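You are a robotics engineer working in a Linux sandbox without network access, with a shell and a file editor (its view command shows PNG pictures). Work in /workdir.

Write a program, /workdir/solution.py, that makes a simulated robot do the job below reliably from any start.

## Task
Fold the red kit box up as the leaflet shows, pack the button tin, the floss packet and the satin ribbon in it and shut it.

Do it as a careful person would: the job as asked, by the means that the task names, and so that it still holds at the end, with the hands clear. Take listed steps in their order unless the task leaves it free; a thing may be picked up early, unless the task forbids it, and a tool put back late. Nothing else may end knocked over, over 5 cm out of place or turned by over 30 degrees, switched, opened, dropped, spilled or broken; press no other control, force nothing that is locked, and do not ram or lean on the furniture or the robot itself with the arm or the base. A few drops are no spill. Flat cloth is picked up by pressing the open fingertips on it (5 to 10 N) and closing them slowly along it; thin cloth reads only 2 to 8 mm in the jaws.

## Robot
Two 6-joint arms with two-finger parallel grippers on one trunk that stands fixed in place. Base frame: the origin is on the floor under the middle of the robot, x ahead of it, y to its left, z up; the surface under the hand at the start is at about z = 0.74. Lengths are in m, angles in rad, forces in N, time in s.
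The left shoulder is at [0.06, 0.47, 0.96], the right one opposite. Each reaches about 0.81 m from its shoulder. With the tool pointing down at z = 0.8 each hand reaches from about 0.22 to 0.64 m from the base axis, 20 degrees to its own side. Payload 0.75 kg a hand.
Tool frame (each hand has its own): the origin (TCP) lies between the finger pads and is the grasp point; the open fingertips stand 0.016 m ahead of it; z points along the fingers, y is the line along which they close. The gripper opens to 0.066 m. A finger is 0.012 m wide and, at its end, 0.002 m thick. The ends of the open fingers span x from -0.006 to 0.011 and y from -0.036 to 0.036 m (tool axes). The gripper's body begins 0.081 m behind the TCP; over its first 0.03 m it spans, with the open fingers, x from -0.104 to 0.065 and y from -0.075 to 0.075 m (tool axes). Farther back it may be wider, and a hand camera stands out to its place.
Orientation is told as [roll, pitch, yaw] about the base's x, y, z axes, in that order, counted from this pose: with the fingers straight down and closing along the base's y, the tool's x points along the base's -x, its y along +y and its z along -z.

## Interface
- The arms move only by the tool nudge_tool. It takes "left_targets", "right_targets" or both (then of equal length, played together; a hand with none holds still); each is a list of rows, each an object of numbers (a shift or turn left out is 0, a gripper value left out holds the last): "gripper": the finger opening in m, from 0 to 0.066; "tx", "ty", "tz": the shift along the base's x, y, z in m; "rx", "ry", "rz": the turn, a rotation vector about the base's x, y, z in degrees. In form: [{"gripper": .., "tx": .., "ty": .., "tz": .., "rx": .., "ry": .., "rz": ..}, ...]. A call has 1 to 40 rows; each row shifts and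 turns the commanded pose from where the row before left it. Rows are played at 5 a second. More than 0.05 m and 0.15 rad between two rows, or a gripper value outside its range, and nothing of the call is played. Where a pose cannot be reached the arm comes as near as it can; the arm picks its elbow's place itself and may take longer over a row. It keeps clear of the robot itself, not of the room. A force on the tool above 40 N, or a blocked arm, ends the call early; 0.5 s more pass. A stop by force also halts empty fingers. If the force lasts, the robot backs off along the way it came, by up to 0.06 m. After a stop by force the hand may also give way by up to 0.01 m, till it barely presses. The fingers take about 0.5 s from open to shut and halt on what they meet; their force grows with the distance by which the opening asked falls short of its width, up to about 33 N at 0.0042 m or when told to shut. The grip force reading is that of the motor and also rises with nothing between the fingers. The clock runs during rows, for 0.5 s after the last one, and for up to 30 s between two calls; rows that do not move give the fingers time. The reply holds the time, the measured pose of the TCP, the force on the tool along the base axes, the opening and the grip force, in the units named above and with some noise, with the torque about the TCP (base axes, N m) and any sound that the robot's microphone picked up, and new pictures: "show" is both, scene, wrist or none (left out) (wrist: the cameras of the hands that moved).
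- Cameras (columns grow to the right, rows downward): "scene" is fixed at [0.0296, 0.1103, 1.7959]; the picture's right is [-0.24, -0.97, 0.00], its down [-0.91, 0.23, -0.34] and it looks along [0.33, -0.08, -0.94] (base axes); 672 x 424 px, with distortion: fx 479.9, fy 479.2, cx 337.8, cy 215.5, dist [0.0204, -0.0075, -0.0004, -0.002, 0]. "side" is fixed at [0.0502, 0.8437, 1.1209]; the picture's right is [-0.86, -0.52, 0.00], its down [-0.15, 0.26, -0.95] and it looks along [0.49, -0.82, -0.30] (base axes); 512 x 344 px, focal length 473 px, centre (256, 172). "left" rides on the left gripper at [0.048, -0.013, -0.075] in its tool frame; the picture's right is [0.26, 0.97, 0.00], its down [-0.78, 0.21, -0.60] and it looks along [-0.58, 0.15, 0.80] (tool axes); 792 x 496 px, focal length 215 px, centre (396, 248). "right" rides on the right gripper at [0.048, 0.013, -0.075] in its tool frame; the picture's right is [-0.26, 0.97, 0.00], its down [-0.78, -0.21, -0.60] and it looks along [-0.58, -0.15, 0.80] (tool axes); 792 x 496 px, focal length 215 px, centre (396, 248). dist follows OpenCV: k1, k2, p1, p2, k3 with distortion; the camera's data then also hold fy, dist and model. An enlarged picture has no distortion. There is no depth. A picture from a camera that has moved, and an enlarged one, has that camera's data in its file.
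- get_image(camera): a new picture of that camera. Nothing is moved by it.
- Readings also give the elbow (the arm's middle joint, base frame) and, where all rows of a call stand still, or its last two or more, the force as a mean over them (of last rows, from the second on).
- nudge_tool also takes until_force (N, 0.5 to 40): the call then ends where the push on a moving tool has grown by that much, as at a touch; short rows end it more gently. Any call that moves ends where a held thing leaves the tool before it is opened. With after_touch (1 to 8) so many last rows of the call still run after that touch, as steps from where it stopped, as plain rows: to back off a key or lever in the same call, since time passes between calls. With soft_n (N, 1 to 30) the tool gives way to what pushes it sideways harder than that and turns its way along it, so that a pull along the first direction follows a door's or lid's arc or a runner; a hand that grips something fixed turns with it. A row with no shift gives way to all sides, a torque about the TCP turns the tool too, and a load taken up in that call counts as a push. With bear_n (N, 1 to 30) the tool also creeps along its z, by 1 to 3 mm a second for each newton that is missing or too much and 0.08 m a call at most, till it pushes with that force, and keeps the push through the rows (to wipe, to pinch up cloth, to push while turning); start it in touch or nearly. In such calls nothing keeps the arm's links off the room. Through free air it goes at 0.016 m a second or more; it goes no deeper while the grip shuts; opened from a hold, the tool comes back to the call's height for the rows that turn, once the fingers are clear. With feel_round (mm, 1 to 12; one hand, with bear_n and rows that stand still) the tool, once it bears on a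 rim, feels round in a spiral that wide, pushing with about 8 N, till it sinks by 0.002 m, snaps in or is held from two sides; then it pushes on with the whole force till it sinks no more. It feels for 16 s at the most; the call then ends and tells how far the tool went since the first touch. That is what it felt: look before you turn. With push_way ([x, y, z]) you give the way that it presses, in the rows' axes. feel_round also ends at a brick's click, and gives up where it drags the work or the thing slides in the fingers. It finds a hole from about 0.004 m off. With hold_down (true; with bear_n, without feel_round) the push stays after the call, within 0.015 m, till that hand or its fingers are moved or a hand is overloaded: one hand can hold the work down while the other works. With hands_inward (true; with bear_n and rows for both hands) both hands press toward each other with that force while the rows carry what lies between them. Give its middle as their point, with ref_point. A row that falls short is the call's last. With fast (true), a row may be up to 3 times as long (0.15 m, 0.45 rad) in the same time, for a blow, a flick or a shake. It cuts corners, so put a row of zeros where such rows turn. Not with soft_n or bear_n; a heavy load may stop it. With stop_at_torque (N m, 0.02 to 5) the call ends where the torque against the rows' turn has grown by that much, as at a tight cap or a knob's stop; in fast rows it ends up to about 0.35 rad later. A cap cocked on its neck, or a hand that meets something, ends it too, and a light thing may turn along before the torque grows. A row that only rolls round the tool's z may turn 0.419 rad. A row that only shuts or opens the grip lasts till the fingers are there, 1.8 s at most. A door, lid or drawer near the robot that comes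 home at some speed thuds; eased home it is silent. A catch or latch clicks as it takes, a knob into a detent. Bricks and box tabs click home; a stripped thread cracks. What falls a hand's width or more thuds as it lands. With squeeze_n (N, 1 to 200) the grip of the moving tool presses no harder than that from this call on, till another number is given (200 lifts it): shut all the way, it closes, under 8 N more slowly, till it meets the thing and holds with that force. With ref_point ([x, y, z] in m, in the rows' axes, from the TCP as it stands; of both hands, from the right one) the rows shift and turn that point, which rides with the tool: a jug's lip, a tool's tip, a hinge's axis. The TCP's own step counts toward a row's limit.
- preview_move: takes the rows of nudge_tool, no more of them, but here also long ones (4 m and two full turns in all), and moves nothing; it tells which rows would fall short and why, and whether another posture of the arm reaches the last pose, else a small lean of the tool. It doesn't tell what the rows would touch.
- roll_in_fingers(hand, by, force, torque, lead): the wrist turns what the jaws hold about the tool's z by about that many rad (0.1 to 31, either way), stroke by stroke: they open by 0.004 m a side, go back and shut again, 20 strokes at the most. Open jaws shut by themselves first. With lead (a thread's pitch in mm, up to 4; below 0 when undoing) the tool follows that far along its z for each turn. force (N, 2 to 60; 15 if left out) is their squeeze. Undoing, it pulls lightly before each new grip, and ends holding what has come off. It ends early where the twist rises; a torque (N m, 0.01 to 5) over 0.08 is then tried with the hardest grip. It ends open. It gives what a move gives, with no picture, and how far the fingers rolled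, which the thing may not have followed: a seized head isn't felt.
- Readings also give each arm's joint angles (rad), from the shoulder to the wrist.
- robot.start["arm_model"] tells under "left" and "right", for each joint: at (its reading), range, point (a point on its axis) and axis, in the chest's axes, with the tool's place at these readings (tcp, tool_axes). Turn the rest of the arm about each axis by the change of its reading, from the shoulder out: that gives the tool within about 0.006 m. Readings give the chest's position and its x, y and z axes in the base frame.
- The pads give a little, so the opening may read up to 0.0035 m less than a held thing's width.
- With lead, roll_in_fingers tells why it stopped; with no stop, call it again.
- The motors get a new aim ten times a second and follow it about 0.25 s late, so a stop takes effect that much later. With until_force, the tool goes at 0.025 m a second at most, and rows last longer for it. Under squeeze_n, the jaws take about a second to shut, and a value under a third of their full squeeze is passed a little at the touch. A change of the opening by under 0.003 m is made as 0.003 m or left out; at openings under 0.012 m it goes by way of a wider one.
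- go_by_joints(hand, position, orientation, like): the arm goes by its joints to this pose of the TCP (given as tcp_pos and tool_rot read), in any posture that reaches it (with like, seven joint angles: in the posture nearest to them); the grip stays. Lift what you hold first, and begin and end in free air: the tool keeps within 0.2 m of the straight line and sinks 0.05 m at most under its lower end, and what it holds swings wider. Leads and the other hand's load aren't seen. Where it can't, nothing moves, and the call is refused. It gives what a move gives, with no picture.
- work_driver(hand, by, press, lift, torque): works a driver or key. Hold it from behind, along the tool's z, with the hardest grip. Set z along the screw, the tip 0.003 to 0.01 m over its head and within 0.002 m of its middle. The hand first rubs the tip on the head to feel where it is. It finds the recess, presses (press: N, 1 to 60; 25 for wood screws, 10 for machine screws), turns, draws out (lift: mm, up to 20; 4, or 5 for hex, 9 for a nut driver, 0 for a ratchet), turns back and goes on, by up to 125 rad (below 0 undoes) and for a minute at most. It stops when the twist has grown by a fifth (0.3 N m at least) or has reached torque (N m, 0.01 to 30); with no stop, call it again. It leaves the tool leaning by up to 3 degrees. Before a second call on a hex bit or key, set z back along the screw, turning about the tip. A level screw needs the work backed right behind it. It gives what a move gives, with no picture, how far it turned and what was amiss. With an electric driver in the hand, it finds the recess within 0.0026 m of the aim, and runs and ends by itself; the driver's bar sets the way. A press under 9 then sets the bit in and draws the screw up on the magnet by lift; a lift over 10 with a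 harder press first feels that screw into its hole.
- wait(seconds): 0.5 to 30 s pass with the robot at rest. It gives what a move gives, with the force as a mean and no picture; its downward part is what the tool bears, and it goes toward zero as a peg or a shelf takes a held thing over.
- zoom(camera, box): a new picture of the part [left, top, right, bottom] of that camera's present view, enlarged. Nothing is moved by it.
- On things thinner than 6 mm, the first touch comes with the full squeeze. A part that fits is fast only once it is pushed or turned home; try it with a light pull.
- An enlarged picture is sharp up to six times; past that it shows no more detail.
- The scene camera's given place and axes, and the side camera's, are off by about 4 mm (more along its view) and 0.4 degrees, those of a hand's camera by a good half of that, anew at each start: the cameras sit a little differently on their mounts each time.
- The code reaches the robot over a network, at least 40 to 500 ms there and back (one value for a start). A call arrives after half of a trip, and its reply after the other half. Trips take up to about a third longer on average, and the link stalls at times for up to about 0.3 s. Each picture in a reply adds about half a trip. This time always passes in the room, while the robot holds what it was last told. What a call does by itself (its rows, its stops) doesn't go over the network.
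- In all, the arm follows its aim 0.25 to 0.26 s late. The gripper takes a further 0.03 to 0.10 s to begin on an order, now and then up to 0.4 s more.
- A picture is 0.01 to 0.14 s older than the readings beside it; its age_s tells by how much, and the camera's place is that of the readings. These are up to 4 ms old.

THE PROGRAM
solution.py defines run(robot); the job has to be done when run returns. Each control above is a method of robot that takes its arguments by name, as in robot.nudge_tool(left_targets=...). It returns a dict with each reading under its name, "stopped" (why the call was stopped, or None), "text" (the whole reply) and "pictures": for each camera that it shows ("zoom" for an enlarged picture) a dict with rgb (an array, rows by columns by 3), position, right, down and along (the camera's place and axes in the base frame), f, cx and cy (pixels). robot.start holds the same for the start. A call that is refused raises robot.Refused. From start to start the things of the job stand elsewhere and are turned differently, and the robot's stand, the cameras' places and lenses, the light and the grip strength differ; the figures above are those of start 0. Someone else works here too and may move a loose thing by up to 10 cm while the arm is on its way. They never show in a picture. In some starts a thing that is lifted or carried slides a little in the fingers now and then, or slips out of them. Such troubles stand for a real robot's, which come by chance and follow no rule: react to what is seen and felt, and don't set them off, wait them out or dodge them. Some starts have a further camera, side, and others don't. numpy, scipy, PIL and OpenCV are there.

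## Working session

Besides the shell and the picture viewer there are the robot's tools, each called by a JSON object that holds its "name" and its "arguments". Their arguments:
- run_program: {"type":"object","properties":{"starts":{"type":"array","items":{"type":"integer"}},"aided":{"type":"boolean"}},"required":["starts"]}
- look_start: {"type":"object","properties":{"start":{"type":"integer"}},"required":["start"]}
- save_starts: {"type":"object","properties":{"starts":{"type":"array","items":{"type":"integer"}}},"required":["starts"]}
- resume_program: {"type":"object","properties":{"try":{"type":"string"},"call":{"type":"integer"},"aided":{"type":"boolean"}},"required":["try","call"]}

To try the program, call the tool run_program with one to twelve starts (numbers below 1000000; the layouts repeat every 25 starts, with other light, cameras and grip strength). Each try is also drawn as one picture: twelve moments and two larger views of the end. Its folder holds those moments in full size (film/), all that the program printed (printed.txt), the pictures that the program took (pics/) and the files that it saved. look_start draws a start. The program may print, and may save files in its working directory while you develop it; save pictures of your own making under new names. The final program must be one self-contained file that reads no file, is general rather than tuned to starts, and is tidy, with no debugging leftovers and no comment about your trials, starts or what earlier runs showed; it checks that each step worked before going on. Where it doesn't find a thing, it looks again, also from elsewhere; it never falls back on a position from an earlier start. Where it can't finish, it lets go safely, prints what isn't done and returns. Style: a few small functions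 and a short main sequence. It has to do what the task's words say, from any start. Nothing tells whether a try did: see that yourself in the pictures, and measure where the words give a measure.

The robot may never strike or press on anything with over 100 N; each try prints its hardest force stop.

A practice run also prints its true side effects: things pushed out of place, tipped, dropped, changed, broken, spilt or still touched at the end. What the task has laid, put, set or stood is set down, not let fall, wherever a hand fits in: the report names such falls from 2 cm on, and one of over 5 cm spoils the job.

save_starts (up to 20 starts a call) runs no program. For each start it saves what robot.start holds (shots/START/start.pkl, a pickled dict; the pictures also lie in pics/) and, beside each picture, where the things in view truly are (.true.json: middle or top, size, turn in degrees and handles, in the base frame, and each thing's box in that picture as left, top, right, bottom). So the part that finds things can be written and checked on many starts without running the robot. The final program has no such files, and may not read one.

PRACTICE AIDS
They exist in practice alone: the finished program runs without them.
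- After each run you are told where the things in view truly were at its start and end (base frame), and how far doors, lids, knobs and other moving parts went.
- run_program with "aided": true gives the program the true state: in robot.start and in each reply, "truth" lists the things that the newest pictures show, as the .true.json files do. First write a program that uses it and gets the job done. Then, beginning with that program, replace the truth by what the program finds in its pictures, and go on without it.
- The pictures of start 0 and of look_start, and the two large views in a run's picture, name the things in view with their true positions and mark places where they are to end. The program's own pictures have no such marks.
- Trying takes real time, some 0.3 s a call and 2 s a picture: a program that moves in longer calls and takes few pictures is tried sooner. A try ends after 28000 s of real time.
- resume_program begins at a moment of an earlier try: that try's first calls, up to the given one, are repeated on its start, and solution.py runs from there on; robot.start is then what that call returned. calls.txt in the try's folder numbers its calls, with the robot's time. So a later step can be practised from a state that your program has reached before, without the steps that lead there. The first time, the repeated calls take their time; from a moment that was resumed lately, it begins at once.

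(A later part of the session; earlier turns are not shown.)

{"name": "run_program", "arguments": {"starts": [187,188,189,190,191,192,193,194,195,196,197,198]}}

```text
start 187: the program ran to its end; ended at 1333 s after 466 calls; force stops 0; side effects: none; picture: runs/091_start187/film.png
truly, at the start (base frame, m): red kit box middle [0.461, 0.124, 0.741], turned 153.0 degrees; button tin middle [0.398, 0.37, 0.749], turned -70.0 degrees; red kit box inside top [0.461, 0.123, 0.742], turned 153.0 degrees; floss packet middle [0.618, 0.379, 0.749], turned 32.0 degrees; satin ribbon middle [0.612, -0.399, 0.749], turned 134.0 degrees; red kit box lid middle [0.363, -0.07, 0.741], turned to 0.0 degrees (shut 90.0, open 0.0); red kit box right lid wing middle [0.274, -0.029, 0.741], turned to 0.0 degrees (shut 90.0, open 0.0); red kit box back wall middle [0.412, 0.026, 0.741], turned to -0.0 degrees (shut 90.0, open 0.0); red kit box lid flap middle [0.317, -0.162, 0.741], turned to 0.0 degrees (shut 90.0, open 0.0); red kit box left lid wing middle [0.449, -0.118, 0.741], turned to 0.0 degrees (shut 90.0, open 0.0); red kit box right back ear middle [0.317, 0.074, 0.741], turned to 0.0 degrees (shut 90.0, open 0.0); red kit box left back ear middle [0.507, -0.022, 0.741], turned to 0.0 degrees (shut 90.0, open 0.0); red kit box right front ear middle [0.416, 0.272, 0.741], turned to -0.0 degrees (shut 90.0, open 0.0); red kit box right side middle [0.366, 0.173, 0.741], turned to -0.0 degrees (shut 90.0, open 0.0); red kit box front wall middle [0.511, 0.223, 0.741], turned to -0.0 degrees (shut 90.0, open 0.0); red kit box wall top middle [0.524, 0.249, 0.741], turned to -0.0 degrees (shut 90.0, open 0.0)
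truly, at the end (base frame, m): red kit box middle [0.406, 0.006, 0.741], turned -179.0 degrees; button tin middle [0.432, 0.036, 0.751], turned -89.0 degrees; red kit box inside top [0.406, 0.005, 0.742], turned -179.0 degrees; floss packet middle [0.376, 0.027, 0.751], turned 92.0 degrees; satin ribbon middle [0.431, -0.044, 0.751], turned -136.0 degrees; corner post middle [0.37, -0.85, 0.793], turned -90.0 degrees; red kit box right front ear middle [0.353, 0.088, 0.767], turned to 89.6 degrees (shut 90.0, open 0.0); red kit box wall top middle [0.405, 0.089, 0.793], turned to 93.2 degrees (shut 90.0, open 0.0)
truly, parts that move: red kit box lid turns from 90 (shut) to 0 (open) degrees: 0 at the start, -1.6 to 92.6 on the way, 92.6 at the end; red kit box right lid wing turns from 90 (shut) to 0 (open) degrees: 0 at the start, 0 to 157.4 on the way, 93.6 at the end; red kit box back wall turns from 90 (shut) to 0 (open) degrees: -0 at the start, -0.5 to 90.6 on the way, 88.3 at the end; red kit box lid flap turns from 90 (shut) to 0 (open) degrees: 0 at the start, -14.2 to 120.2 on the way, 87.3 at the end; red kit box left lid wing turns from 90 (shut) to 0 (open) degrees: 0 at the start, 0 to 148.6 on the way, 88.1 at the end; red kit box right back ear turns from 90 (shut) to 0 (open) degrees: 0 at the start, -27.7 to 163.4 on the way, 95.1 at the end; red kit box left back ear turns from 90 (shut) to 0 (open) degrees: 0 at the start, -8.2 to 165.6 on the way, 95 at the end; red kit box right front ear turns from 90 (shut) to 0 (open) degrees: -0 at the start, -27.7 to 133.7 on the way, 89.6 at the end
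The box is folded, packed and shut.

start 188: the program ran to its end; ended at 1262 s after 479 calls; force stops 0; side effects: none; picture: runs/091_start188/film.png
truly, at the start (base frame, m): red kit box middle [0.419, 0.085, 0.741], turned 150.0 degrees; button tin middle [0.398, 0.322, 0.749], turned 107.0 degrees; red kit box inside top [0.418, 0.084, 0.742], turned 150.0 degrees; floss packet middle [0.551, 0.312, 0.749], turned -172.0 degrees; satin ribbon middle [0.589, -0.263, 0.749], turned 164.0 degrees; red kit box right front ear middle [0.383, 0.235, 0.741], turned to -0.0 degrees (shut 90.0, open 0.0); red kit box right side middle [0.326, 0.139, 0.741], turned to -0.0 degrees (shut 90.0, open 0.0); red kit box front wall middle [0.474, 0.181, 0.741], turned to -0.0 degrees (shut 90.0, open 0.0); red kit box right lid wing middle [0.222, -0.056, 0.741], turned to 0.0 degrees (shut 90.0, open 0.0); red kit box lid middle [0.309, -0.103, 0.741], turned to -0.0 degrees (shut 90.0, open 0.0); red kit box wall top middle [0.489, 0.205, 0.741], turned to -0.0 degrees (shut 90.0, open 0.0); red kit box back wall middle [0.363, -0.01, 0.741], turned to -0.0 degrees (shut 90.0, open 0.0); red kit box right back ear middle [0.271, 0.044, 0.741], turned to 0.0 degrees (shut 90.0, open 0.0); red kit box inner wall middle [0.503, 0.23, 0.741], turned to -0.0 degrees (shut 90.0, open 0.0); red kit box lid flap middle [0.257, -0.192, 0.741], turned to 0.0 degrees (shut 90.0, open 0.0); red kit box left lid wing middle [0.392, -0.155, 0.741], turned to 0.0 degrees (shut 90.0, open 0.0)
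truly, at the end (base frame, m): red kit box middle [0.401, 0.002, 0.741], turned -179.0 degrees; button tin middle [0.428, 0.035, 0.751], turned 90.0 degrees; red kit box inside top [0.401, 0.001, 0.742], turned -179.0 degrees; floss packet middle [0.369, 0.024, 0.751], turned -88.0 degrees; satin ribbon middle [0.421, -0.039, 0.751], turned 104.0 degrees; corner post middle [0.37, -0.85, 0.793], turned -90.0 degrees; red kit box wall top middle [0.399, 0.085, 0.793], turned to 93.4 degrees (shut 90.0, open 0.0); red kit box right front ear middle [0.347, 0.084, 0.767], turned to 89.6 degrees (shut 90.0, open 0.0)
truly, parts that move: red kit box right front ear turns from 90 (shut) to 0 (open) degrees: -0 at the start, -21.5 to 134.6 on the way, 89.6 at the end; red kit box right side turns from 90 (shut) to 0 (open) degrees: -0 at the start, -0 to 146.7 on the way, 90.1 at the end; red kit box front wall turns from 90 (shut) to 0 (open) degrees: -0 at the start, -0 to 90.5 on the way, 89.5 at the end; red kit box right lid wing turns from 90 (shut) to 0 (open) degrees: 0 at the start, 0 to 161 on the way, 95.7 at the end; red kit box lid turns from 90 (shut) to 0 (open) degrees: -0 at the start, -1.6 to 92.3 on the way, 92.3 at the end; red kit box wall top turns from 90 (shut) to 0 (open) degrees: -0 at the start, -0 to 108.9 on the way, 93.4 at the end; red kit box back wall turns from 90 (shut) to 0 (open) degrees: -0 at the start, -0.7 to 90.6 on the way, 88.5 at the end; red kit box right back ear turns from 90 (shut) to 0 (open) degrees: 0 at the start, -21.4 to 161.8 on the way, 95.9 at the end
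The box is folded, packed and shut.

start 189: the program ran to its end; ended at 1381 s after 478 calls; force stops 0; side effects: none; picture: runs/091_start189/film.png
truly, at the start (base frame, m): red kit box middle [0.433, 0.017, 0.741], turned 172.0 degrees; button tin middle [0.565, 0.427, 0.749], turned -8.0 degrees; red kit box inside top [0.432, 0.016, 0.742], turned 172.0 degrees; floss packet middle [0.479, 0.328, 0.749], turned -71.0 degrees; satin ribbon middle [0.589, -0.296, 0.749], turned 14.0 degrees; red kit box right back ear middle [0.312, -0.078, 0.741], turned to 0.0 degrees (shut 90.0, open 0.0); red kit box back wall middle [0.418, -0.093, 0.741], turned to -0.0 degrees (shut 90.0, open 0.0); red kit box right side middle [0.326, 0.031, 0.741], turned to -0.0 degrees (shut 90.0, open 0.0); red kit box right lid wing middle [0.306, -0.189, 0.741], turned to 0.0 degrees (shut 90.0, open 0.0); red kit box lid middle [0.404, -0.199, 0.741], turned to 0.0 degrees (shut 90.0, open 0.0); red kit box left back ear middle [0.524, -0.106, 0.741], turned to 0.0 degrees (shut 90.0, open 0.0); red kit box right front ear middle [0.341, 0.142, 0.741], turned to -0.0 degrees (shut 90.0, open 0.0); red kit box left side middle [0.539, 0.003, 0.741], turned to -0.0 degrees (shut 90.0, open 0.0); red kit box inner wall middle [0.455, 0.183, 0.741], turned to -0.0 degrees (shut 90.0, open 0.0); red kit box front wall middle [0.447, 0.127, 0.741], turned to -0.0 degrees (shut 90.0, open 0.0); red kit box left lid wing middle [0.5, -0.215, 0.741], turned to 0.0 degrees (shut 90.0, open 0.0)
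truly, at the end (base frame, m): red kit box middle [0.394, -0.006, 0.741], turned 180.0 degrees; button tin middle [0.423, 0.024, 0.751], turned -91.0 degrees; red kit box inside top [0.394, -0.007, 0.742], turned 180.0 degrees; floss packet middle [0.363, 0.017, 0.751], turned -90.0 degrees; satin ribbon middle [0.415, -0.051, 0.751], turned 103.0 degrees; corner post middle [0.42, -0.8, 0.793], turned -90.0 degrees; red kit box right back ear middle [0.341, -0.085, 0.767], turned to 96.1 degrees (shut 90.0, open 0.0); red kit box wall top middle [0.395, 0.076, 0.793], turned to 95.8 degrees (shut 90.0, open 0.0)
truly, parts that move: red kit box right back ear turns from 90 (shut) to 0 (open) degrees: 0 at the start, -27 to 163.9 on the way, 96.1 at the end; red kit box back wall turns from 90 (shut) to 0 (open) degrees: -0 at the start, -1 to 90.6 on the way, 88.4 at the end; red kit box right side turns from 90 (shut) to 0 (open) degrees: -0 at the start, -0 to 148.7 on the way, 89.7 at the end; red kit box right lid wing turns from 90 (shut) to 0 (open) degrees: 0 at the start, 0 to 158.5 on the way, 94.3 at the end; red kit box lid turns from 90 (shut) to 0 (open) degrees: 0 at the start, -1.6 to 93.8 on the way, 93.8 at the end; red kit box left back ear turns from 90 (shut) to 0 (open) degrees: 0 at the start, -12.7 to 166.3 on the way, 96.1 at the end; red kit box right front ear turns from 90 (shut) to 0 (open) degrees: -0 at the start, -27.1 to 131.5 on the way, 89.6 at the end; red kit box left side turns from 90 (shut) to 0 (open) degrees: -0 at the start, -0 to 143.9 on the way, 89.7 at the end
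The box is folded, packed and shut.

start 190: the program ran to its end; ended at 1376 s after 480 calls; force stops 0; side effects: none; picture: runs/091_start190/film.png
truly, at the start (base frame, m): red kit box middle [0.41, 0.099, 0.741], turned -172.0 degrees; button tin middle [0.605, 0.384, 0.749], turned 83.0 degrees; red kit box inside top [0.41, 0.098, 0.742], turned -172.0 degrees; floss packet middle [0.398, 0.372, 0.749], turned -11.0 degrees; satin ribbon middle [0.328, -0.308, 0.749], turned 33.0 degrees; red kit box right back ear middle [0.32, -0.025, 0.741], turned to 0.0 degrees (shut 90.0, open 0.0); red kit box back wall middle [0.426, -0.011, 0.741], turned to -0.0 degrees (shut 90.0, open 0.0); red kit box right lid wing middle [0.345, -0.134, 0.741], turned to 0.0 degrees (shut 90.0, open 0.0); red kit box inner wall middle [0.386, 0.264, 0.741], turned to -0.0 degrees (shut 90.0, open 0.0); red kit box lid middle [0.442, -0.117, 0.741], turned to 0.0 degrees (shut 90.0, open 0.0); red kit box right side middle [0.304, 0.083, 0.741], turned to -0.0 degrees (shut 90.0, open 0.0); red kit box wall top middle [0.39, 0.237, 0.741], turned to -0.0 degrees (shut 90.0, open 0.0); red kit box front wall middle [0.394, 0.208, 0.741], turned to -0.0 degrees (shut 90.0, open 0.0); red kit box left back ear middle [0.532, 0.005, 0.741], turned to 0.0 degrees (shut 90.0, open 0.0); red kit box right front ear middle [0.289, 0.194, 0.741], turned to -0.0 degrees (shut 90.0, open 0.0); red kit box left lid wing middle [0.539, -0.106, 0.741], turned to 0.0 degrees (shut 90.0, open 0.0)
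truly, at the end (base frame, m): red kit box middle [0.398, 0.003, 0.741], turned -179.0 degrees; button tin middle [0.425, 0.034, 0.751], turned 91.0 degrees; red kit box inside top [0.398, 0.002, 0.742], turned -179.0 degrees; floss packet middle [0.366, 0.023, 0.751], turned -88.0 degrees; satin ribbon middle [0.418, -0.043, 0.751], turned -57.0 degrees; corner post middle [0.37, -0.85, 0.793], turned -90.0 degrees; red kit box wall top middle [0.396, 0.086, 0.793], turned to 96.3 degrees (shut 90.0, open 0.0); red kit box right front ear middle [0.345, 0.085, 0.767], turned to 89.6 degrees (shut 90.0, open 0.0)
truly, parts that move: red kit box right back ear turns from 90 (shut) to 0 (open) degrees: 0 at the start, -24.2 to 164.8 on the way, 97.6 at the end; red kit box back wall turns from 90 (shut) to 0 (open) degrees: -0 at the start, -1.2 to 90.6 on the way, 88.5 at the end; red kit box right lid wing turns from 90 (shut) to 0 (open) degrees: 0 at the start, 0 to 159.9 on the way, 95.2 at the end; red kit box inner wall turns from 90 (shut) to 0 (open) degrees: -0 at the start, -0.1 to 92.1 on the way, 82.9 at the end; red kit box lid turns from 90 (shut) to 0 (open) degrees: 0 at the start, -1.4 to 93.1 on the way, 93.1 at the end; red kit box right side turns from 90 (shut) to 0 (open) degrees: -0 at the start, -0 to 147.7 on the way, 89.8 at the end; red kit box wall top turns from 90 (shut) to 0 (open) degrees: -0 at the start, -0 to 113.1 on the way, 96.3 at the end; red kit box front wall turns from 90 (shut) to 0 (open) degrees: -0 at the start, -0 to 90.5 on the way, 89.5 at the end
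The box is folded, packed and shut.

start 191: the program ran to its end; ended at 1358 s after 504 calls; force stops 0; side effects: none; picture: runs/091_start191/film.png
truly, at the start (base frame, m): red kit box middle [0.371, 0.049, 0.741], turned 153.0 degrees; button tin middle [0.407, 0.315, 0.749], turned -29.0 degrees; red kit box inside top [0.37, 0.047, 0.742], turned 153.0 degrees; floss packet middle [0.259, 0.29, 0.749], turned -83.0 degrees; satin ribbon middle [0.542, -0.338, 0.749], turned -10.0 degrees; red kit box back wall middle [0.321, -0.05, 0.741], turned to -0.0 degrees (shut 90.0, open 0.0); red kit box left back ear middle [0.417, -0.098, 0.741], turned to 0.0 degrees (shut 90.0, open 0.0); red kit box lid middle [0.273, -0.146, 0.741], turned to 0.0 degrees (shut 90.0, open 0.0); red kit box left side middle [0.466, 0.001, 0.741], turned to -0.0 degrees (shut 90.0, open 0.0); red kit box right back ear middle [0.226, -0.002, 0.741], turned to 0.0 degrees (shut 90.0, open 0.0); red kit box left lid wing middle [0.359, -0.193, 0.741], turned to 0.0 degrees (shut 90.0, open 0.0); red kit box right side middle [0.275, 0.097, 0.741], turned to -0.0 degrees (shut 90.0, open 0.0); red kit box right lid wing middle [0.184, -0.105, 0.741], turned to 0.0 degrees (shut 90.0, open 0.0); red kit box front wall middle [0.42, 0.148, 0.741], turned to -0.0 degrees (shut 90.0, open 0.0); red kit box lid flap middle [0.227, -0.238, 0.741], turned to 0.0 degrees (shut 90.0, open 0.0); red kit box right front ear middle [0.325, 0.196, 0.741], turned to -0.0 degrees (shut 90.0, open 0.0)
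truly, at the end (base frame, m): red kit box middle [0.4, 0.003, 0.741], turned 180.0 degrees; button tin middle [0.427, 0.031, 0.751], turned -90.0 degrees; red kit box inside top [0.4, 0.002, 0.742], turned 180.0 degrees; floss packet middle [0.37, 0.024, 0.751], turned 91.0 degrees; satin ribbon middle [0.42, -0.041, 0.751], turned 17.0 degrees; red kit box right front ear middle [0.348, 0.085, 0.767], turned to 89.6 degrees (shut 90.0, open 0.0); red kit box wall top middle [0.4, 0.085, 0.793], turned to 89.3 degrees (shut 90.0, open 0.0)
truly, parts that move: red kit box back wall turns from 90 (shut) to 0 (open) degrees: -0 at the start, -0.7 to 90.6 on the way, 88.4 at the end; red kit box left back ear turns from 90 (shut) to 0 (open) degrees: 0 at the start, -8.8 to 165.3 on the way, 96.4 at the end; red kit box lid turns from 90 (shut) to 0 (open) degrees: 0 at the start, -1.7 to 91.5 on the way, 91.5 at the end; red kit box left side turns from 90 (shut) to 0 (open) degrees: -0 at the start, -0 to 142 on the way, 89.3 at the end; red kit box right back ear turns from 90 (shut) to 0 (open) degrees: 0 at the start, -27.1 to 164.1 on the way, 96.5 at the end; red kit box left lid wing turns from 90 (shut) to 0 (open) degrees: 0 at the start, 0 to 149.6 on the way, 88.6 at the end; red kit box right side turns from 90 (shut) to 0 (open) degrees: -0 at the start, -0 to 148.7 on the way, 89.3 at the end; red kit box right lid wing turns from 90 (shut) to 0 (open) degrees: 0 at the start, 0 to 159 on the way, 94.6 at the end
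The box is folded, packed and shut.

start 192: the program ran to its end; ended at 1328 s after 473 calls; force stops 0; side effects: none; picture: runs/091_start192/film.png
truly, at the start (base frame, m): red kit box middle [0.482, 0.033, 0.741], turned 172.0 degrees; button tin middle [0.321, 0.326, 0.749], turned 33.0 degrees; red kit box inside top [0.482, 0.032, 0.742], turned 172.0 degrees; floss packet middle [0.513, 0.321, 0.749], turned -11.0 degrees; satin ribbon middle [0.508, -0.368, 0.749], turned -139.0 degrees; red kit box inner wall middle [0.507, 0.198, 0.741], turned to -0.0 degrees (shut 90.0, open 0.0); red kit box wall top middle [0.503, 0.171, 0.741], turned to -0.0 degrees (shut 90.0, open 0.0); red kit box right back ear middle [0.361, -0.06, 0.741], turned to 0.0 degrees (shut 90.0, open 0.0); red kit box right lid wing middle [0.353, -0.172, 0.741], turned to 0.0 degrees (shut 90.0, open 0.0); red kit box right front ear middle [0.393, 0.159, 0.741], turned to -0.0 degrees (shut 90.0, open 0.0); red kit box front wall middle [0.499, 0.143, 0.741], turned to -0.0 degrees (shut 90.0, open 0.0); red kit box back wall middle [0.466, -0.077, 0.741], turned to -0.0 degrees (shut 90.0, open 0.0); red kit box lid middle [0.451, -0.182, 0.741], turned to 0.0 degrees (shut 90.0, open 0.0); red kit box right side middle [0.376, 0.049, 0.741], turned to -0.0 degrees (shut 90.0, open 0.0); red kit box left front ear middle [0.604, 0.128, 0.741], turned to -0.0 degrees (shut 90.0, open 0.0); red kit box lid flap middle [0.436, -0.284, 0.741], turned to 0.0 degrees (shut 90.0, open 0.0)
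truly, at the end (base frame, m): red kit box middle [0.401, 0.003, 0.741], turned 179.0 degrees; button tin middle [0.428, 0.031, 0.751], turned 90.0 degrees; red kit box inside top [0.401, 0.002, 0.742], turned 179.0 degrees; floss packet middle [0.369, 0.027, 0.751], turned -91.0 degrees; satin ribbon middle [0.42, -0.039, 0.751], turned -50.0 degrees; corner post middle [0.37, -0.85, 0.793], turned -90.0 degrees; red kit box right front ear middle [0.35, 0.086, 0.767], turned to 89.6 degrees (shut 90.0, open 0.0); red kit box wall top middle [0.401, 0.085, 0.793], turned to 93.7 degrees (shut 90.0, open 0.0)
truly, parts that move: red kit box inner wall turns from 90 (shut) to 0 (open) degrees: -0 at the start, -0.1 to 104.7 on the way, 85.4 at the end; red kit box wall top turns from 90 (shut) to 0 (open) degrees: -0 at the start, -0 to 106.8 on the way, 93.7 at the end; red kit box right back ear turns from 90 (shut) to 0 (open) degrees: 0 at the start, -27.7 to 165.9 on the way, 89.5 at the end; red kit box right lid wing turns from 90 (shut) to 0 (open) degrees: 0 at the start, 0 to 157.1 on the way, 92.9 at the end; red kit box right front ear turns from 90 (shut) to 0 (open) degrees: -0 at the start, -27.7 to 132.8 on the way, 89.6 at the end; red kit box front wall turns from 90 (shut) to 0 (open) degrees: -0 at the start, -0 to 90.5 on the way, 89.5 at the end; red kit box back wall turns from 90 (shut) to 0 (open) degrees: -0 at the start, -0.7 to 90.7 on the way, 87.8 at the end; red kit box lid turns from 90 (shut) to 0 (open) degrees: 0 at the start, -1.6 to 94.4 on the way, 94.4 at the end
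The box is folded, packed and shut.

start 193: the program ran to its end; ended at 1223 s after 471 calls; force stops 0; side effects: none; picture: runs/091_start193/film.png
truly, at the start (base frame, m): red kit box middle [0.444, 0.177, 0.741], turned 165.0 degrees; button tin middle [0.318, 0.378, 0.749], turned -138.0 degrees; red kit box inside top [0.443, 0.175, 0.742], turned 165.0 degrees; floss packet middle [0.58, 0.488, 0.749], turned -18.0 degrees; satin ribbon middle [0.601, -0.208, 0.749], turned 63.0 degrees; red kit box lid middle [0.389, -0.034, 0.741], turned to 0.0 degrees (shut 90.0, open 0.0); red kit box right lid wing middle [0.293, -0.013, 0.741], turned to 0.0 degrees (shut 90.0, open 0.0); red kit box back wall middle [0.416, 0.07, 0.741], turned to -0.0 degrees (shut 90.0, open 0.0); red kit box right back ear middle [0.313, 0.097, 0.741], turned to 0.0 degrees (shut 90.0, open 0.0); red kit box right front ear middle [0.369, 0.312, 0.741], turned to -0.0 degrees (shut 90.0, open 0.0); red kit box lid flap middle [0.362, -0.133, 0.741], turned to 0.0 degrees (shut 90.0, open 0.0); red kit box left lid wing middle [0.482, -0.062, 0.741], turned to 0.0 degrees (shut 90.0, open 0.0); red kit box left back ear middle [0.519, 0.043, 0.741], turned to 0.0 degrees (shut 90.0, open 0.0); red kit box inner wall middle [0.486, 0.338, 0.741], turned to -0.0 degrees (shut 90.0, open 0.0); red kit box wall top middle [0.479, 0.311, 0.741], turned to -0.0 degrees (shut 90.0, open 0.0); red kit box front wall middle [0.472, 0.284, 0.741], turned to -0.0 degrees (shut 90.0, open 0.0)
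truly, at the end (base frame, m): red kit box middle [0.392, 0.003, 0.741], turned -179.0 degrees; button tin middle [0.417, 0.031, 0.751], turned -87.0 degrees; red kit box inside top [0.392, 0.002, 0.742], turned -179.0 degrees; floss packet middle [0.36, 0.021, 0.751], turned -90.0 degrees; satin ribbon middle [0.416, -0.04, 0.751], turned -57.0 degrees; corner post middle [0.37, -0.85, 0.793], turned -90.0 degrees; red kit box wall top middle [0.39, 0.085, 0.793], turned to 95.8 degrees (shut 90.0, open 0.0); red kit box right front ear middle [0.338, 0.084, 0.767], turned to 89.6 degrees (shut 90.0, open 0.0)
truly, parts that move: red kit box lid turns from 90 (shut) to 0 (open) degrees: 0 at the start, -1.4 to 93.5 on the way, 93.5 at the end; red kit box right lid wing turns from 90 (shut) to 0 (open) degrees: 0 at the start, 0 to 158.9 on the way, 94.4 at the end; red kit box back wall turns from 90 (shut) to 0 (open) degrees: -0 at the start, -1.1 to 90.6 on the way, 87.9 at the end; red kit box right back ear turns from 90 (shut) to 0 (open) degrees: 0 at the start, -27.2 to 164.7 on the way, 91.8 at the end; red kit box right front ear turns from 90 (shut) to 0 (open) degrees: -0 at the start, -27.2 to 132.9 on the way, 89.6 at the end; red kit box lid flap turns from 90 (shut) to 0 (open) degrees: 0 at the start, -14.2 to 118.1 on the way, 86.4 at the end; red kit box left lid wing turns from 90 (shut) to 0 (open) degrees: 0 at the start, 0 to 147.8 on the way, 88.1 at the end; red kit box left back ear turns from 90 (shut) to 0 (open) degrees: 0 at the start, -10.1 to 164.4 on the way, 91.5 at the end
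The box is folded, packed and shut.

start 194: the program ran to its end; ended at 1391 s after 453 calls; force stops 0; side effects: none; picture: runs/091_start194/film.png
truly, at the start (base frame, m): red kit box middle [0.396, 0.103, 0.741], turned -168.0 degrees; button tin middle [0.442, 0.467, 0.749], turned 171.0 degrees; red kit box inside top [0.397, 0.102, 0.742], turned -168.0 degrees; floss packet middle [0.669, 0.303, 0.749], turned -154.0 degrees; satin ribbon middle [0.46, -0.435, 0.749], turned -45.0 degrees; red kit box front wall middle [0.374, 0.211, 0.741], turned to -0.0 degrees (shut 90.0, open 0.0); red kit box wall top middle [0.368, 0.239, 0.741], turned to -0.0 degrees (shut 90.0, open 0.0); red kit box inner wall middle [0.362, 0.266, 0.741], turned to -0.0 degrees (shut 90.0, open 0.0); red kit box right lid wing middle [0.346, -0.134, 0.741], turned to 0.0 degrees (shut 90.0, open 0.0); red kit box right back ear middle [0.315, -0.027, 0.741], turned to 0.0 degrees (shut 90.0, open 0.0); red kit box right front ear middle [0.269, 0.19, 0.741], turned to -0.0 degrees (shut 90.0, open 0.0); red kit box lid middle [0.441, -0.11, 0.741], turned to 0.0 degrees (shut 90.0, open 0.0); red kit box back wall middle [0.419, -0.006, 0.741], turned to -0.0 degrees (shut 90.0, open 0.0); red kit box left front ear middle [0.478, 0.234, 0.741], turned to -0.0 degrees (shut 90.0, open 0.0); red kit box right side middle [0.292, 0.081, 0.741], turned to -0.0 degrees (shut 90.0, open 0.0); red kit box left side middle [0.501, 0.125, 0.741], turned to -0.0 degrees (shut 90.0, open 0.0)
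truly, at the end (base frame, m): red kit box middle [0.395, 0.005, 0.741], turned -178.0 degrees; button tin middle [0.422, 0.037, 0.751], turned 92.0 degrees; red kit box inside top [0.395, 0.004, 0.742], turned -178.0 degrees; floss packet middle [0.364, 0.025, 0.751], turned -88.0 degrees; satin ribbon middle [0.417, -0.036, 0.751], turned -133.0 degrees; corner post middle [0.37, -0.85, 0.793], turned -90.0 degrees; red kit box right back ear middle [0.345, -0.076, 0.767], turned to 96.0 degrees (shut 90.0, open 0.0)
truly, parts that move: red kit box front wall turns from 90 (shut) to 0 (open) degrees: -0 at the start, -0 to 90.5 on the way, 89.5 at the end; red kit box wall top turns from 90 (shut) to 0 (open) degrees: -0 at the start, -0 to 114.3 on the way, 95.4 at the end; red kit box inner wall turns from 90 (shut) to 0 (open) degrees: -0 at the start, -0.1 to 91.7 on the way, 83.8 at the end; red kit box right lid wing turns from 90 (shut) to 0 (open) degrees: 0 at the start, 0 to 161.8 on the way, 96.3 at the end; red kit box right back ear turns from 90 (shut) to 0 (open) degrees: 0 at the start, -22.6 to 166.1 on the way, 96 at the end; red kit box right front ear turns from 90 (shut) to 0 (open) degrees: -0 at the start, -22.7 to 132.8 on the way, 89.6 at the end; red kit box lid turns from 90 (shut) to 0 (open) degrees: 0 at the start, -1.6 to 93.5 on the way, 93.5 at the end; red kit box back wall turns from 90 (shut) to 0 (open) degrees: -0 at the start, -0.6 to 90.6 on the way, 88.4 at the end
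The box is folded, packed and shut.

start 195: the program ran to its end; ended at 1716 s after 561 calls; force stops 0; side effects: none; picture: runs/091_start195/film.png
truly, at the start (base frame, m): red kit box middle [0.449, 0.012, 0.741], turned -10.0 degrees; button tin middle [0.516, 0.443, 0.749], turned 37.0 degrees; red kit box inside top [0.449, 0.014, 0.742], turned -10.0 degrees; floss packet middle [0.701, 0.288, 0.749], turned 72.0 degrees; satin ribbon middle [0.43, -0.344, 0.749], turned 40.0 degrees; red kit box left front ear middle [0.326, -0.08, 0.741], turned to -0.0 degrees (shut 90.0, open 0.0); red kit box wall top middle [0.426, -0.125, 0.741], turned to -0.0 degrees (shut 90.0, open 0.0); red kit box inner wall middle [0.422, -0.152, 0.741], turned to -0.0 degrees (shut 90.0, open 0.0); red kit box front wall middle [0.431, -0.097, 0.741], turned to -0.0 degrees (shut 90.0, open 0.0); red kit box left lid wing middle [0.389, 0.247, 0.741], turned to 0.0 degrees (shut 90.0, open 0.0); red kit box left side middle [0.344, 0.03, 0.741], turned to -0.0 degrees (shut 90.0, open 0.0); red kit box left back ear middle [0.362, 0.139, 0.741], turned to 0.0 degrees (shut 90.0, open 0.0); red kit box lid middle [0.485, 0.227, 0.741], turned to 0.0 degrees (shut 90.0, open 0.0); red kit box right front ear middle [0.536, -0.115, 0.741], turned to -0.0 degrees (shut 90.0, open 0.0); red kit box back wall middle [0.468, 0.122, 0.741], turned to -0.0 degrees (shut 90.0, open 0.0); red kit box lid flap middle [0.503, 0.329, 0.741], turned to 0.0 degrees (shut 90.0, open 0.0)
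truly, at the end (base frame, m): red kit box middle [0.391, 0.005, 0.741], turned -1.0 degrees; button tin middle [0.421, 0.035, 0.751], turned 88.0 degrees; red kit box inside top [0.391, 0.007, 0.742], turned -1.0 degrees; floss packet middle [0.368, 0.039, 0.751], turned 89.0 degrees; satin ribbon middle [0.411, -0.033, 0.751], turned 132.0 degrees; corner post middle [0.42, -0.8, 0.793], turned -90.0 degrees; red kit box left back ear middle [0.339, 0.089, 0.767], turned to 89.5 degrees (shut 90.0, open 0.0); red kit box back wall middle [0.393, 0.091, 0.767], turned to 87.7 degrees (shut 90.0, open 0.0)
truly, parts that move: red kit box left front ear turns from 90 (shut) to 0 (open) degrees: -0 at the start, -25.1 to 132.7 on the way, 89.6 at the end; red kit box wall top turns from 90 (shut) to 0 (open) degrees: -0 at the start, -0.1 to 92.4 on the way, 90.9 at the end; red kit box inner wall turns from 90 (shut) to 0 (open) degrees: -0 at the start, -0.1 to 125.9 on the way, 88.3 at the end; red kit box front wall turns from 90 (shut) to 0 (open) degrees: -0 at the start, -0 to 90.5 on the way, 89.5 at the end; red kit box left lid wing turns from 90 (shut) to 0 (open) degrees: 0 at the start, 0 to 160 on the way, 94.1 at the end; red kit box left side turns from 90 (shut) to 0 (open) degrees: -0 at the start, -0 to 148 on the way, 89.3 at the end; red kit box left back ear turns from 90 (shut) to 0 (open) degrees: 0 at the start, -25.1 to 165.8 on the way, 89.5 at the end; red kit box lid turns from 90 (shut) to 0 (open) degrees: 0 at the start, -1.6 to 92.9 on the way, 92.9 at the end
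Trouble: the inner doesn't come up
The box is folded, packed and shut.

start 196: the program ran to its end; ended at 1270 s after 465 calls; force stops 0; side effects: none; picture: runs/091_start196/film.png
truly, at the start (base frame, m): red kit box middle [0.414, 0.131, 0.741], turned -176.0 degrees; button tin middle [0.502, 0.416, 0.749], turned -117.0 degrees; red kit box inside top [0.414, 0.13, 0.742], turned -176.0 degrees; floss packet middle [0.432, 0.32, 0.751], turned 23.0 degrees; satin ribbon middle [0.606, -0.411, 0.749], turned 109.0 degrees; red kit box right lid wing middle [0.333, -0.097, 0.741], turned to 0.0 degrees (shut 90.0, open 0.0); red kit box lid middle [0.431, -0.086, 0.741], turned to 0.0 degrees (shut 90.0, open 0.0); red kit box right back ear middle [0.316, 0.013, 0.741], turned to 0.0 degrees (shut 90.0, open 0.0); red kit box back wall middle [0.423, 0.021, 0.741], turned to -0.0 degrees (shut 90.0, open 0.0); red kit box lid flap middle [0.439, -0.188, 0.741], turned to 0.0 degrees (shut 90.0, open 0.0); red kit box left lid wing middle [0.529, -0.082, 0.741], turned to 0.0 degrees (shut 90.0, open 0.0); red kit box right side middle [0.307, 0.123, 0.741], turned to -0.0 degrees (shut 90.0, open 0.0); red kit box left back ear middle [0.529, 0.03, 0.741], turned to 0.0 degrees (shut 90.0, open 0.0); red kit box wall top middle [0.404, 0.27, 0.741], turned to -0.0 degrees (shut 90.0, open 0.0); red kit box front wall middle [0.406, 0.242, 0.741], turned to -0.0 degrees (shut 90.0, open 0.0); red kit box inner wall middle [0.401, 0.298, 0.741], turned to -0.0 degrees (shut 90.0, open 0.0)
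truly, at the end (base frame, m): red kit box middle [0.401, 0.006, 0.741], turned -180.0 degrees; button tin middle [0.43, 0.033, 0.751], turned -90.0 degrees; red kit box inside top [0.401, 0.004, 0.742], turned -180.0 degrees; floss packet middle [0.371, 0.026, 0.751], turned 91.0 degrees; satin ribbon middle [0.427, -0.046, 0.751], turned -162.0 degrees; corner post middle [0.37, -0.85, 0.793], turned -90.0 degrees
truly, parts that move: red kit box right lid wing turns from 90 (shut) to 0 (open) degrees: 0 at the start, 0 to 156.3 on the way, 92.9 at the end; red kit box lid turns from 90 (shut) to 0 (open) degrees: 0 at the start, -1.6 to 93.3 on the way, 93.3 at the end; red kit box right back ear turns from 90 (shut) to 0 (open) degrees: 0 at the start, -25.7 to 165.5 on the way, 94.7 at the end; red kit box back wall turns from 90 (shut) to 0 (open) degrees: -0 at the start, -1.2 to 90.6 on the way, 88.2 at the end; red kit box lid flap turns from 90 (shut) to 0 (open) degrees: 0 at the start, -14.9 to 120.7 on the way, 86.7 at the end; red kit box left lid wing turns from 90 (shut) to 0 (open) degrees: 0 at the start, 0 to 151.4 on the way, 89.8 at the end; red kit box right side turns from 90 (shut) to 0 (open) degrees: -0 at the start, -0 to 148.2 on the way, 89.6 at the end; red kit box left back ear turns from 90 (shut) to 0 (open) degrees: 0 at the start, -6.8 to 162.6 on the way, 94.6 at the end
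The box is folded, packed and shut.

start 197: the program ran to its end; ended at 1448 s after 495 calls; force stops 0; side effects: none; picture: runs/091_start197/film.png
truly, at the start (base frame, m): red kit box middle [0.462, -0.092, 0.741], turned 2.0 degrees; button tin middle [0.551, 0.361, 0.749], turned 149.0 degrees; red kit box inside top [0.462, -0.091, 0.742], turned 2.0 degrees; floss packet middle [0.371, 0.367, 0.749], turned 66.0 degrees; satin ribbon middle [0.541, -0.362, 0.749], turned -40.0 degrees; red kit box left side middle [0.355, -0.097, 0.741], turned to -0.0 degrees (shut 90.0, open 0.0); red kit box left front ear middle [0.36, -0.208, 0.741], turned to -0.0 degrees (shut 90.0, open 0.0); red kit box left lid wing middle [0.355, 0.125, 0.741], turned to 0.0 degrees (shut 90.0, open 0.0); red kit box front wall middle [0.467, -0.203, 0.741], turned to -0.0 degrees (shut 90.0, open 0.0); red kit box left back ear middle [0.351, 0.013, 0.741], turned to 0.0 degrees (shut 90.0, open 0.0); red kit box wall top middle [0.468, -0.231, 0.741], turned to -0.0 degrees (shut 90.0, open 0.0); red kit box lid flap middle [0.449, 0.228, 0.741], turned to 0.0 degrees (shut 90.0, open 0.0); red kit box lid middle [0.453, 0.125, 0.741], turned to 0.0 degrees (shut 90.0, open 0.0); red kit box inner wall middle [0.469, -0.259, 0.741], turned to -0.0 degrees (shut 90.0, open 0.0); red kit box back wall middle [0.457, 0.019, 0.741], turned to -0.0 degrees (shut 90.0, open 0.0); red kit box right side middle [0.569, -0.087, 0.741], turned to -0.0 degrees (shut 90.0, open 0.0)
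truly, at the end (base frame, m): red kit box middle [0.397, 0.004, 0.741], turned 1.0 degrees; button tin middle [0.427, 0.035, 0.751], turned 91.0 degrees; red kit box inside top [0.397, 0.005, 0.742], turned 1.0 degrees; floss packet middle [0.37, 0.031, 0.751], turned -89.0 degrees; satin ribbon middle [0.419, -0.037, 0.751], turned -130.0 degrees; red kit box left back ear middle [0.342, 0.086, 0.767], turned to 89.6 degrees (shut 90.0, open 0.0); corner post middle [0.42, -0.85, 0.793], turned -90.0 degrees
truly, parts that move: red kit box left side turns from 90 (shut) to 0 (open) degrees: -0 at the start, -0 to 149.7 on the way, 89.7 at the end; red kit box left front ear turns from 90 (shut) to 0 (open) degrees: -0 at the start, -27.7 to 132.2 on the way, 89.6 at the end; red kit box left lid wing turns from 90 (shut) to 0 (open) degrees: 0 at the start, 0 to 155.9 on the way, 92.6 at the end; red kit box front wall turns from 90 (shut) to 0 (open) degrees: -0 at the start, -0 to 90.5 on the way, 89.5 at the end; red kit box left back ear turns from 90 (shut) to 0 (open) degrees: 0 at the start, -27.7 to 166.2 on the way, 89.6 at the end; red kit box wall top turns from 90 (shut) to 0 (open) degrees: -0 at the start, -0 to 111.7 on the way, 95.9 at the end; red kit box lid flap turns from 90 (shut) to 0 (open) degrees: 0 at the start, -15.3 to 118.6 on the way, 85.5 at the end; red kit box lid turns from 90 (shut) to 0 (open) degrees: 0 at the start, -1.6 to 94.3 on the way, 94.3 at the end
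The box is folded, packed and shut.

start 198: the program ran to its end; ended at 1270 s after 478 calls; force stops 0; side effects: none; picture: runs/091_start198/film.png
truly, at the start (base frame, m): red kit box middle [0.351, 0.123, 0.741], turned -148.0 degrees; button tin middle [0.552, 0.337, 0.749], turned 50.0 degrees; red kit box inside top [0.352, 0.122, 0.742], turned -148.0 degrees; floss packet middle [0.442, 0.335, 0.749], turned -166.0 degrees; satin ribbon middle [0.268, -0.306, 0.749], turned 142.0 degrees; red kit box right back ear middle [0.32, -0.027, 0.741], turned to 0.0 degrees (shut 90.0, open 0.0); red kit box back wall middle [0.411, 0.029, 0.741], turned to -0.0 degrees (shut 90.0, open 0.0); red kit box right side middle [0.261, 0.065, 0.741], turned to -0.0 degrees (shut 90.0, open 0.0); red kit box right lid wing middle [0.387, -0.117, 0.741], turned to 0.0 degrees (shut 90.0, open 0.0); red kit box lid middle [0.468, -0.061, 0.741], turned to 0.0 degrees (shut 90.0, open 0.0); red kit box left back ear middle [0.5, 0.087, 0.741], turned to 0.0 degrees (shut 90.0, open 0.0); red kit box left front ear middle [0.382, 0.274, 0.741], turned to -0.0 degrees (shut 90.0, open 0.0); red kit box left lid wing middle [0.553, -0.012, 0.741], turned to 0.0 degrees (shut 90.0, open 0.0); red kit box left side middle [0.442, 0.18, 0.741], turned to -0.0 degrees (shut 90.0, open 0.0); red kit box right front ear middle [0.202, 0.16, 0.741], turned to -0.0 degrees (shut 90.0, open 0.0); red kit box lid flap middle [0.523, -0.148, 0.741], turned to 0.0 degrees (shut 90.0, open 0.0)
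truly, at the end (base frame, m): red kit box middle [0.395, 0.01, 0.741], turned -179.0 degrees; button tin middle [0.423, 0.039, 0.751], turned 91.0 degrees; red kit box inside top [0.395, 0.008, 0.742], turned -179.0 degrees; floss packet middle [0.366, 0.028, 0.751], turned -88.0 degrees; satin ribbon middle [0.419, -0.035, 0.751], turned 50.0 degrees; corner post middle [0.27, -0.85, 0.793], turned -90.0 degrees; red kit box wall top middle [0.394, 0.092, 0.793], turned to 95.4 degrees (shut 90.0, open 0.0); red kit box right front ear middle [0.342, 0.091, 0.767], turned to 89.6 degrees (shut 90.0, open 0.0)
truly, parts that move: red kit box right back ear turns from 90 (shut) to 0 (open) degrees: 0 at the start, -24.9 to 165.5 on the way, 96.9 at the end; red kit box back wall turns from 90 (shut) to 0 (open) degrees: -0 at the start, -1 to 90.6 on the way, 88.5 at the end; red kit box right side turns from 90 (shut) to 0 (open) degrees: -0 at the start, -0 to 148 on the way, 89.7 at the end; red kit box right lid wing turns from 90 (shut) to 0 (open) degrees: 0 at the start, 0 to 157.4 on the way, 93.5 at the end; red kit box lid turns from 90 (shut) to 0 (open) degrees: 0 at the start, -1.3 to 93.3 on the way, 93.3 at the end; red kit box left back ear turns from 90 (shut) to 0 (open) degrees: 0 at the start, -7.5 to 164.6 on the way, 96.8 at the end; red kit box left front ear turns from 90 (shut) to 0 (open) degrees: -0 at the start, -7.5 to 131.7 on the way, 89.6 at the end; red kit box left lid wing turns from 90 (shut) to 0 (open) degrees: 0 at the start, 0 to 152.4 on the way, 90.3 at the end
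The box is folded, packed and shut.
```

```bash
cd /workdir; ls; cat /tmp/w/ends.py; cmp solution.py dev/solution_091_clean.py && echo same; ls -d */ | head -30
```

```text
__pycache__
dev
pics
runs
shots
solution.py
src
start0
import glob,sys,numpy as np,cv2
from PIL import Image
ims=[]
for d in ['080_start%d'%s for s in (47,134,72,122,159,116,141,112,135,145,128,119)]+['078_start149','078_start126']:
    f=sorted(g for g in glob.glob(f'/workdir/runs/{d}/pics/*.png') if not g.endswith('scene.png'))[-1]
    im=np.array(Image.open(f).convert('RGB').crop((146,60,646,436)).resize((440,330))); cv2.putText(im,d,(5,20),0,0.6,(255,255,255),2); ims.append(im)
while len(ims)%4: ims.append(0*ims[0])
Image.fromarray(np.vstack([np.hstack(ims[k:k+4]) for k in range(0,len(ims),4)])).save('/tmp/w/ends.png')
same
__pycache__/
dev/
pics/
runs/
shots/
src/
start0/
```

```bash
cd /workdir; sed -i "s/^for d in .*/for d in ['%s_start%d'%(sys.argv[1],s) for s in range(int(sys.argv[2]),int(sys.argv[3])+1)]:/" /tmp/w/ends.py; python3 /tmp/w/ends.py 091 187 198; ls runs/091_start195; cat runs/091_start195/printed.txt
```

```text
calls.txt
film
film.png
pics
printed.txt
solution.py
Trouble: the inner doesn't come up
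The box is folded, packed and shut.
```

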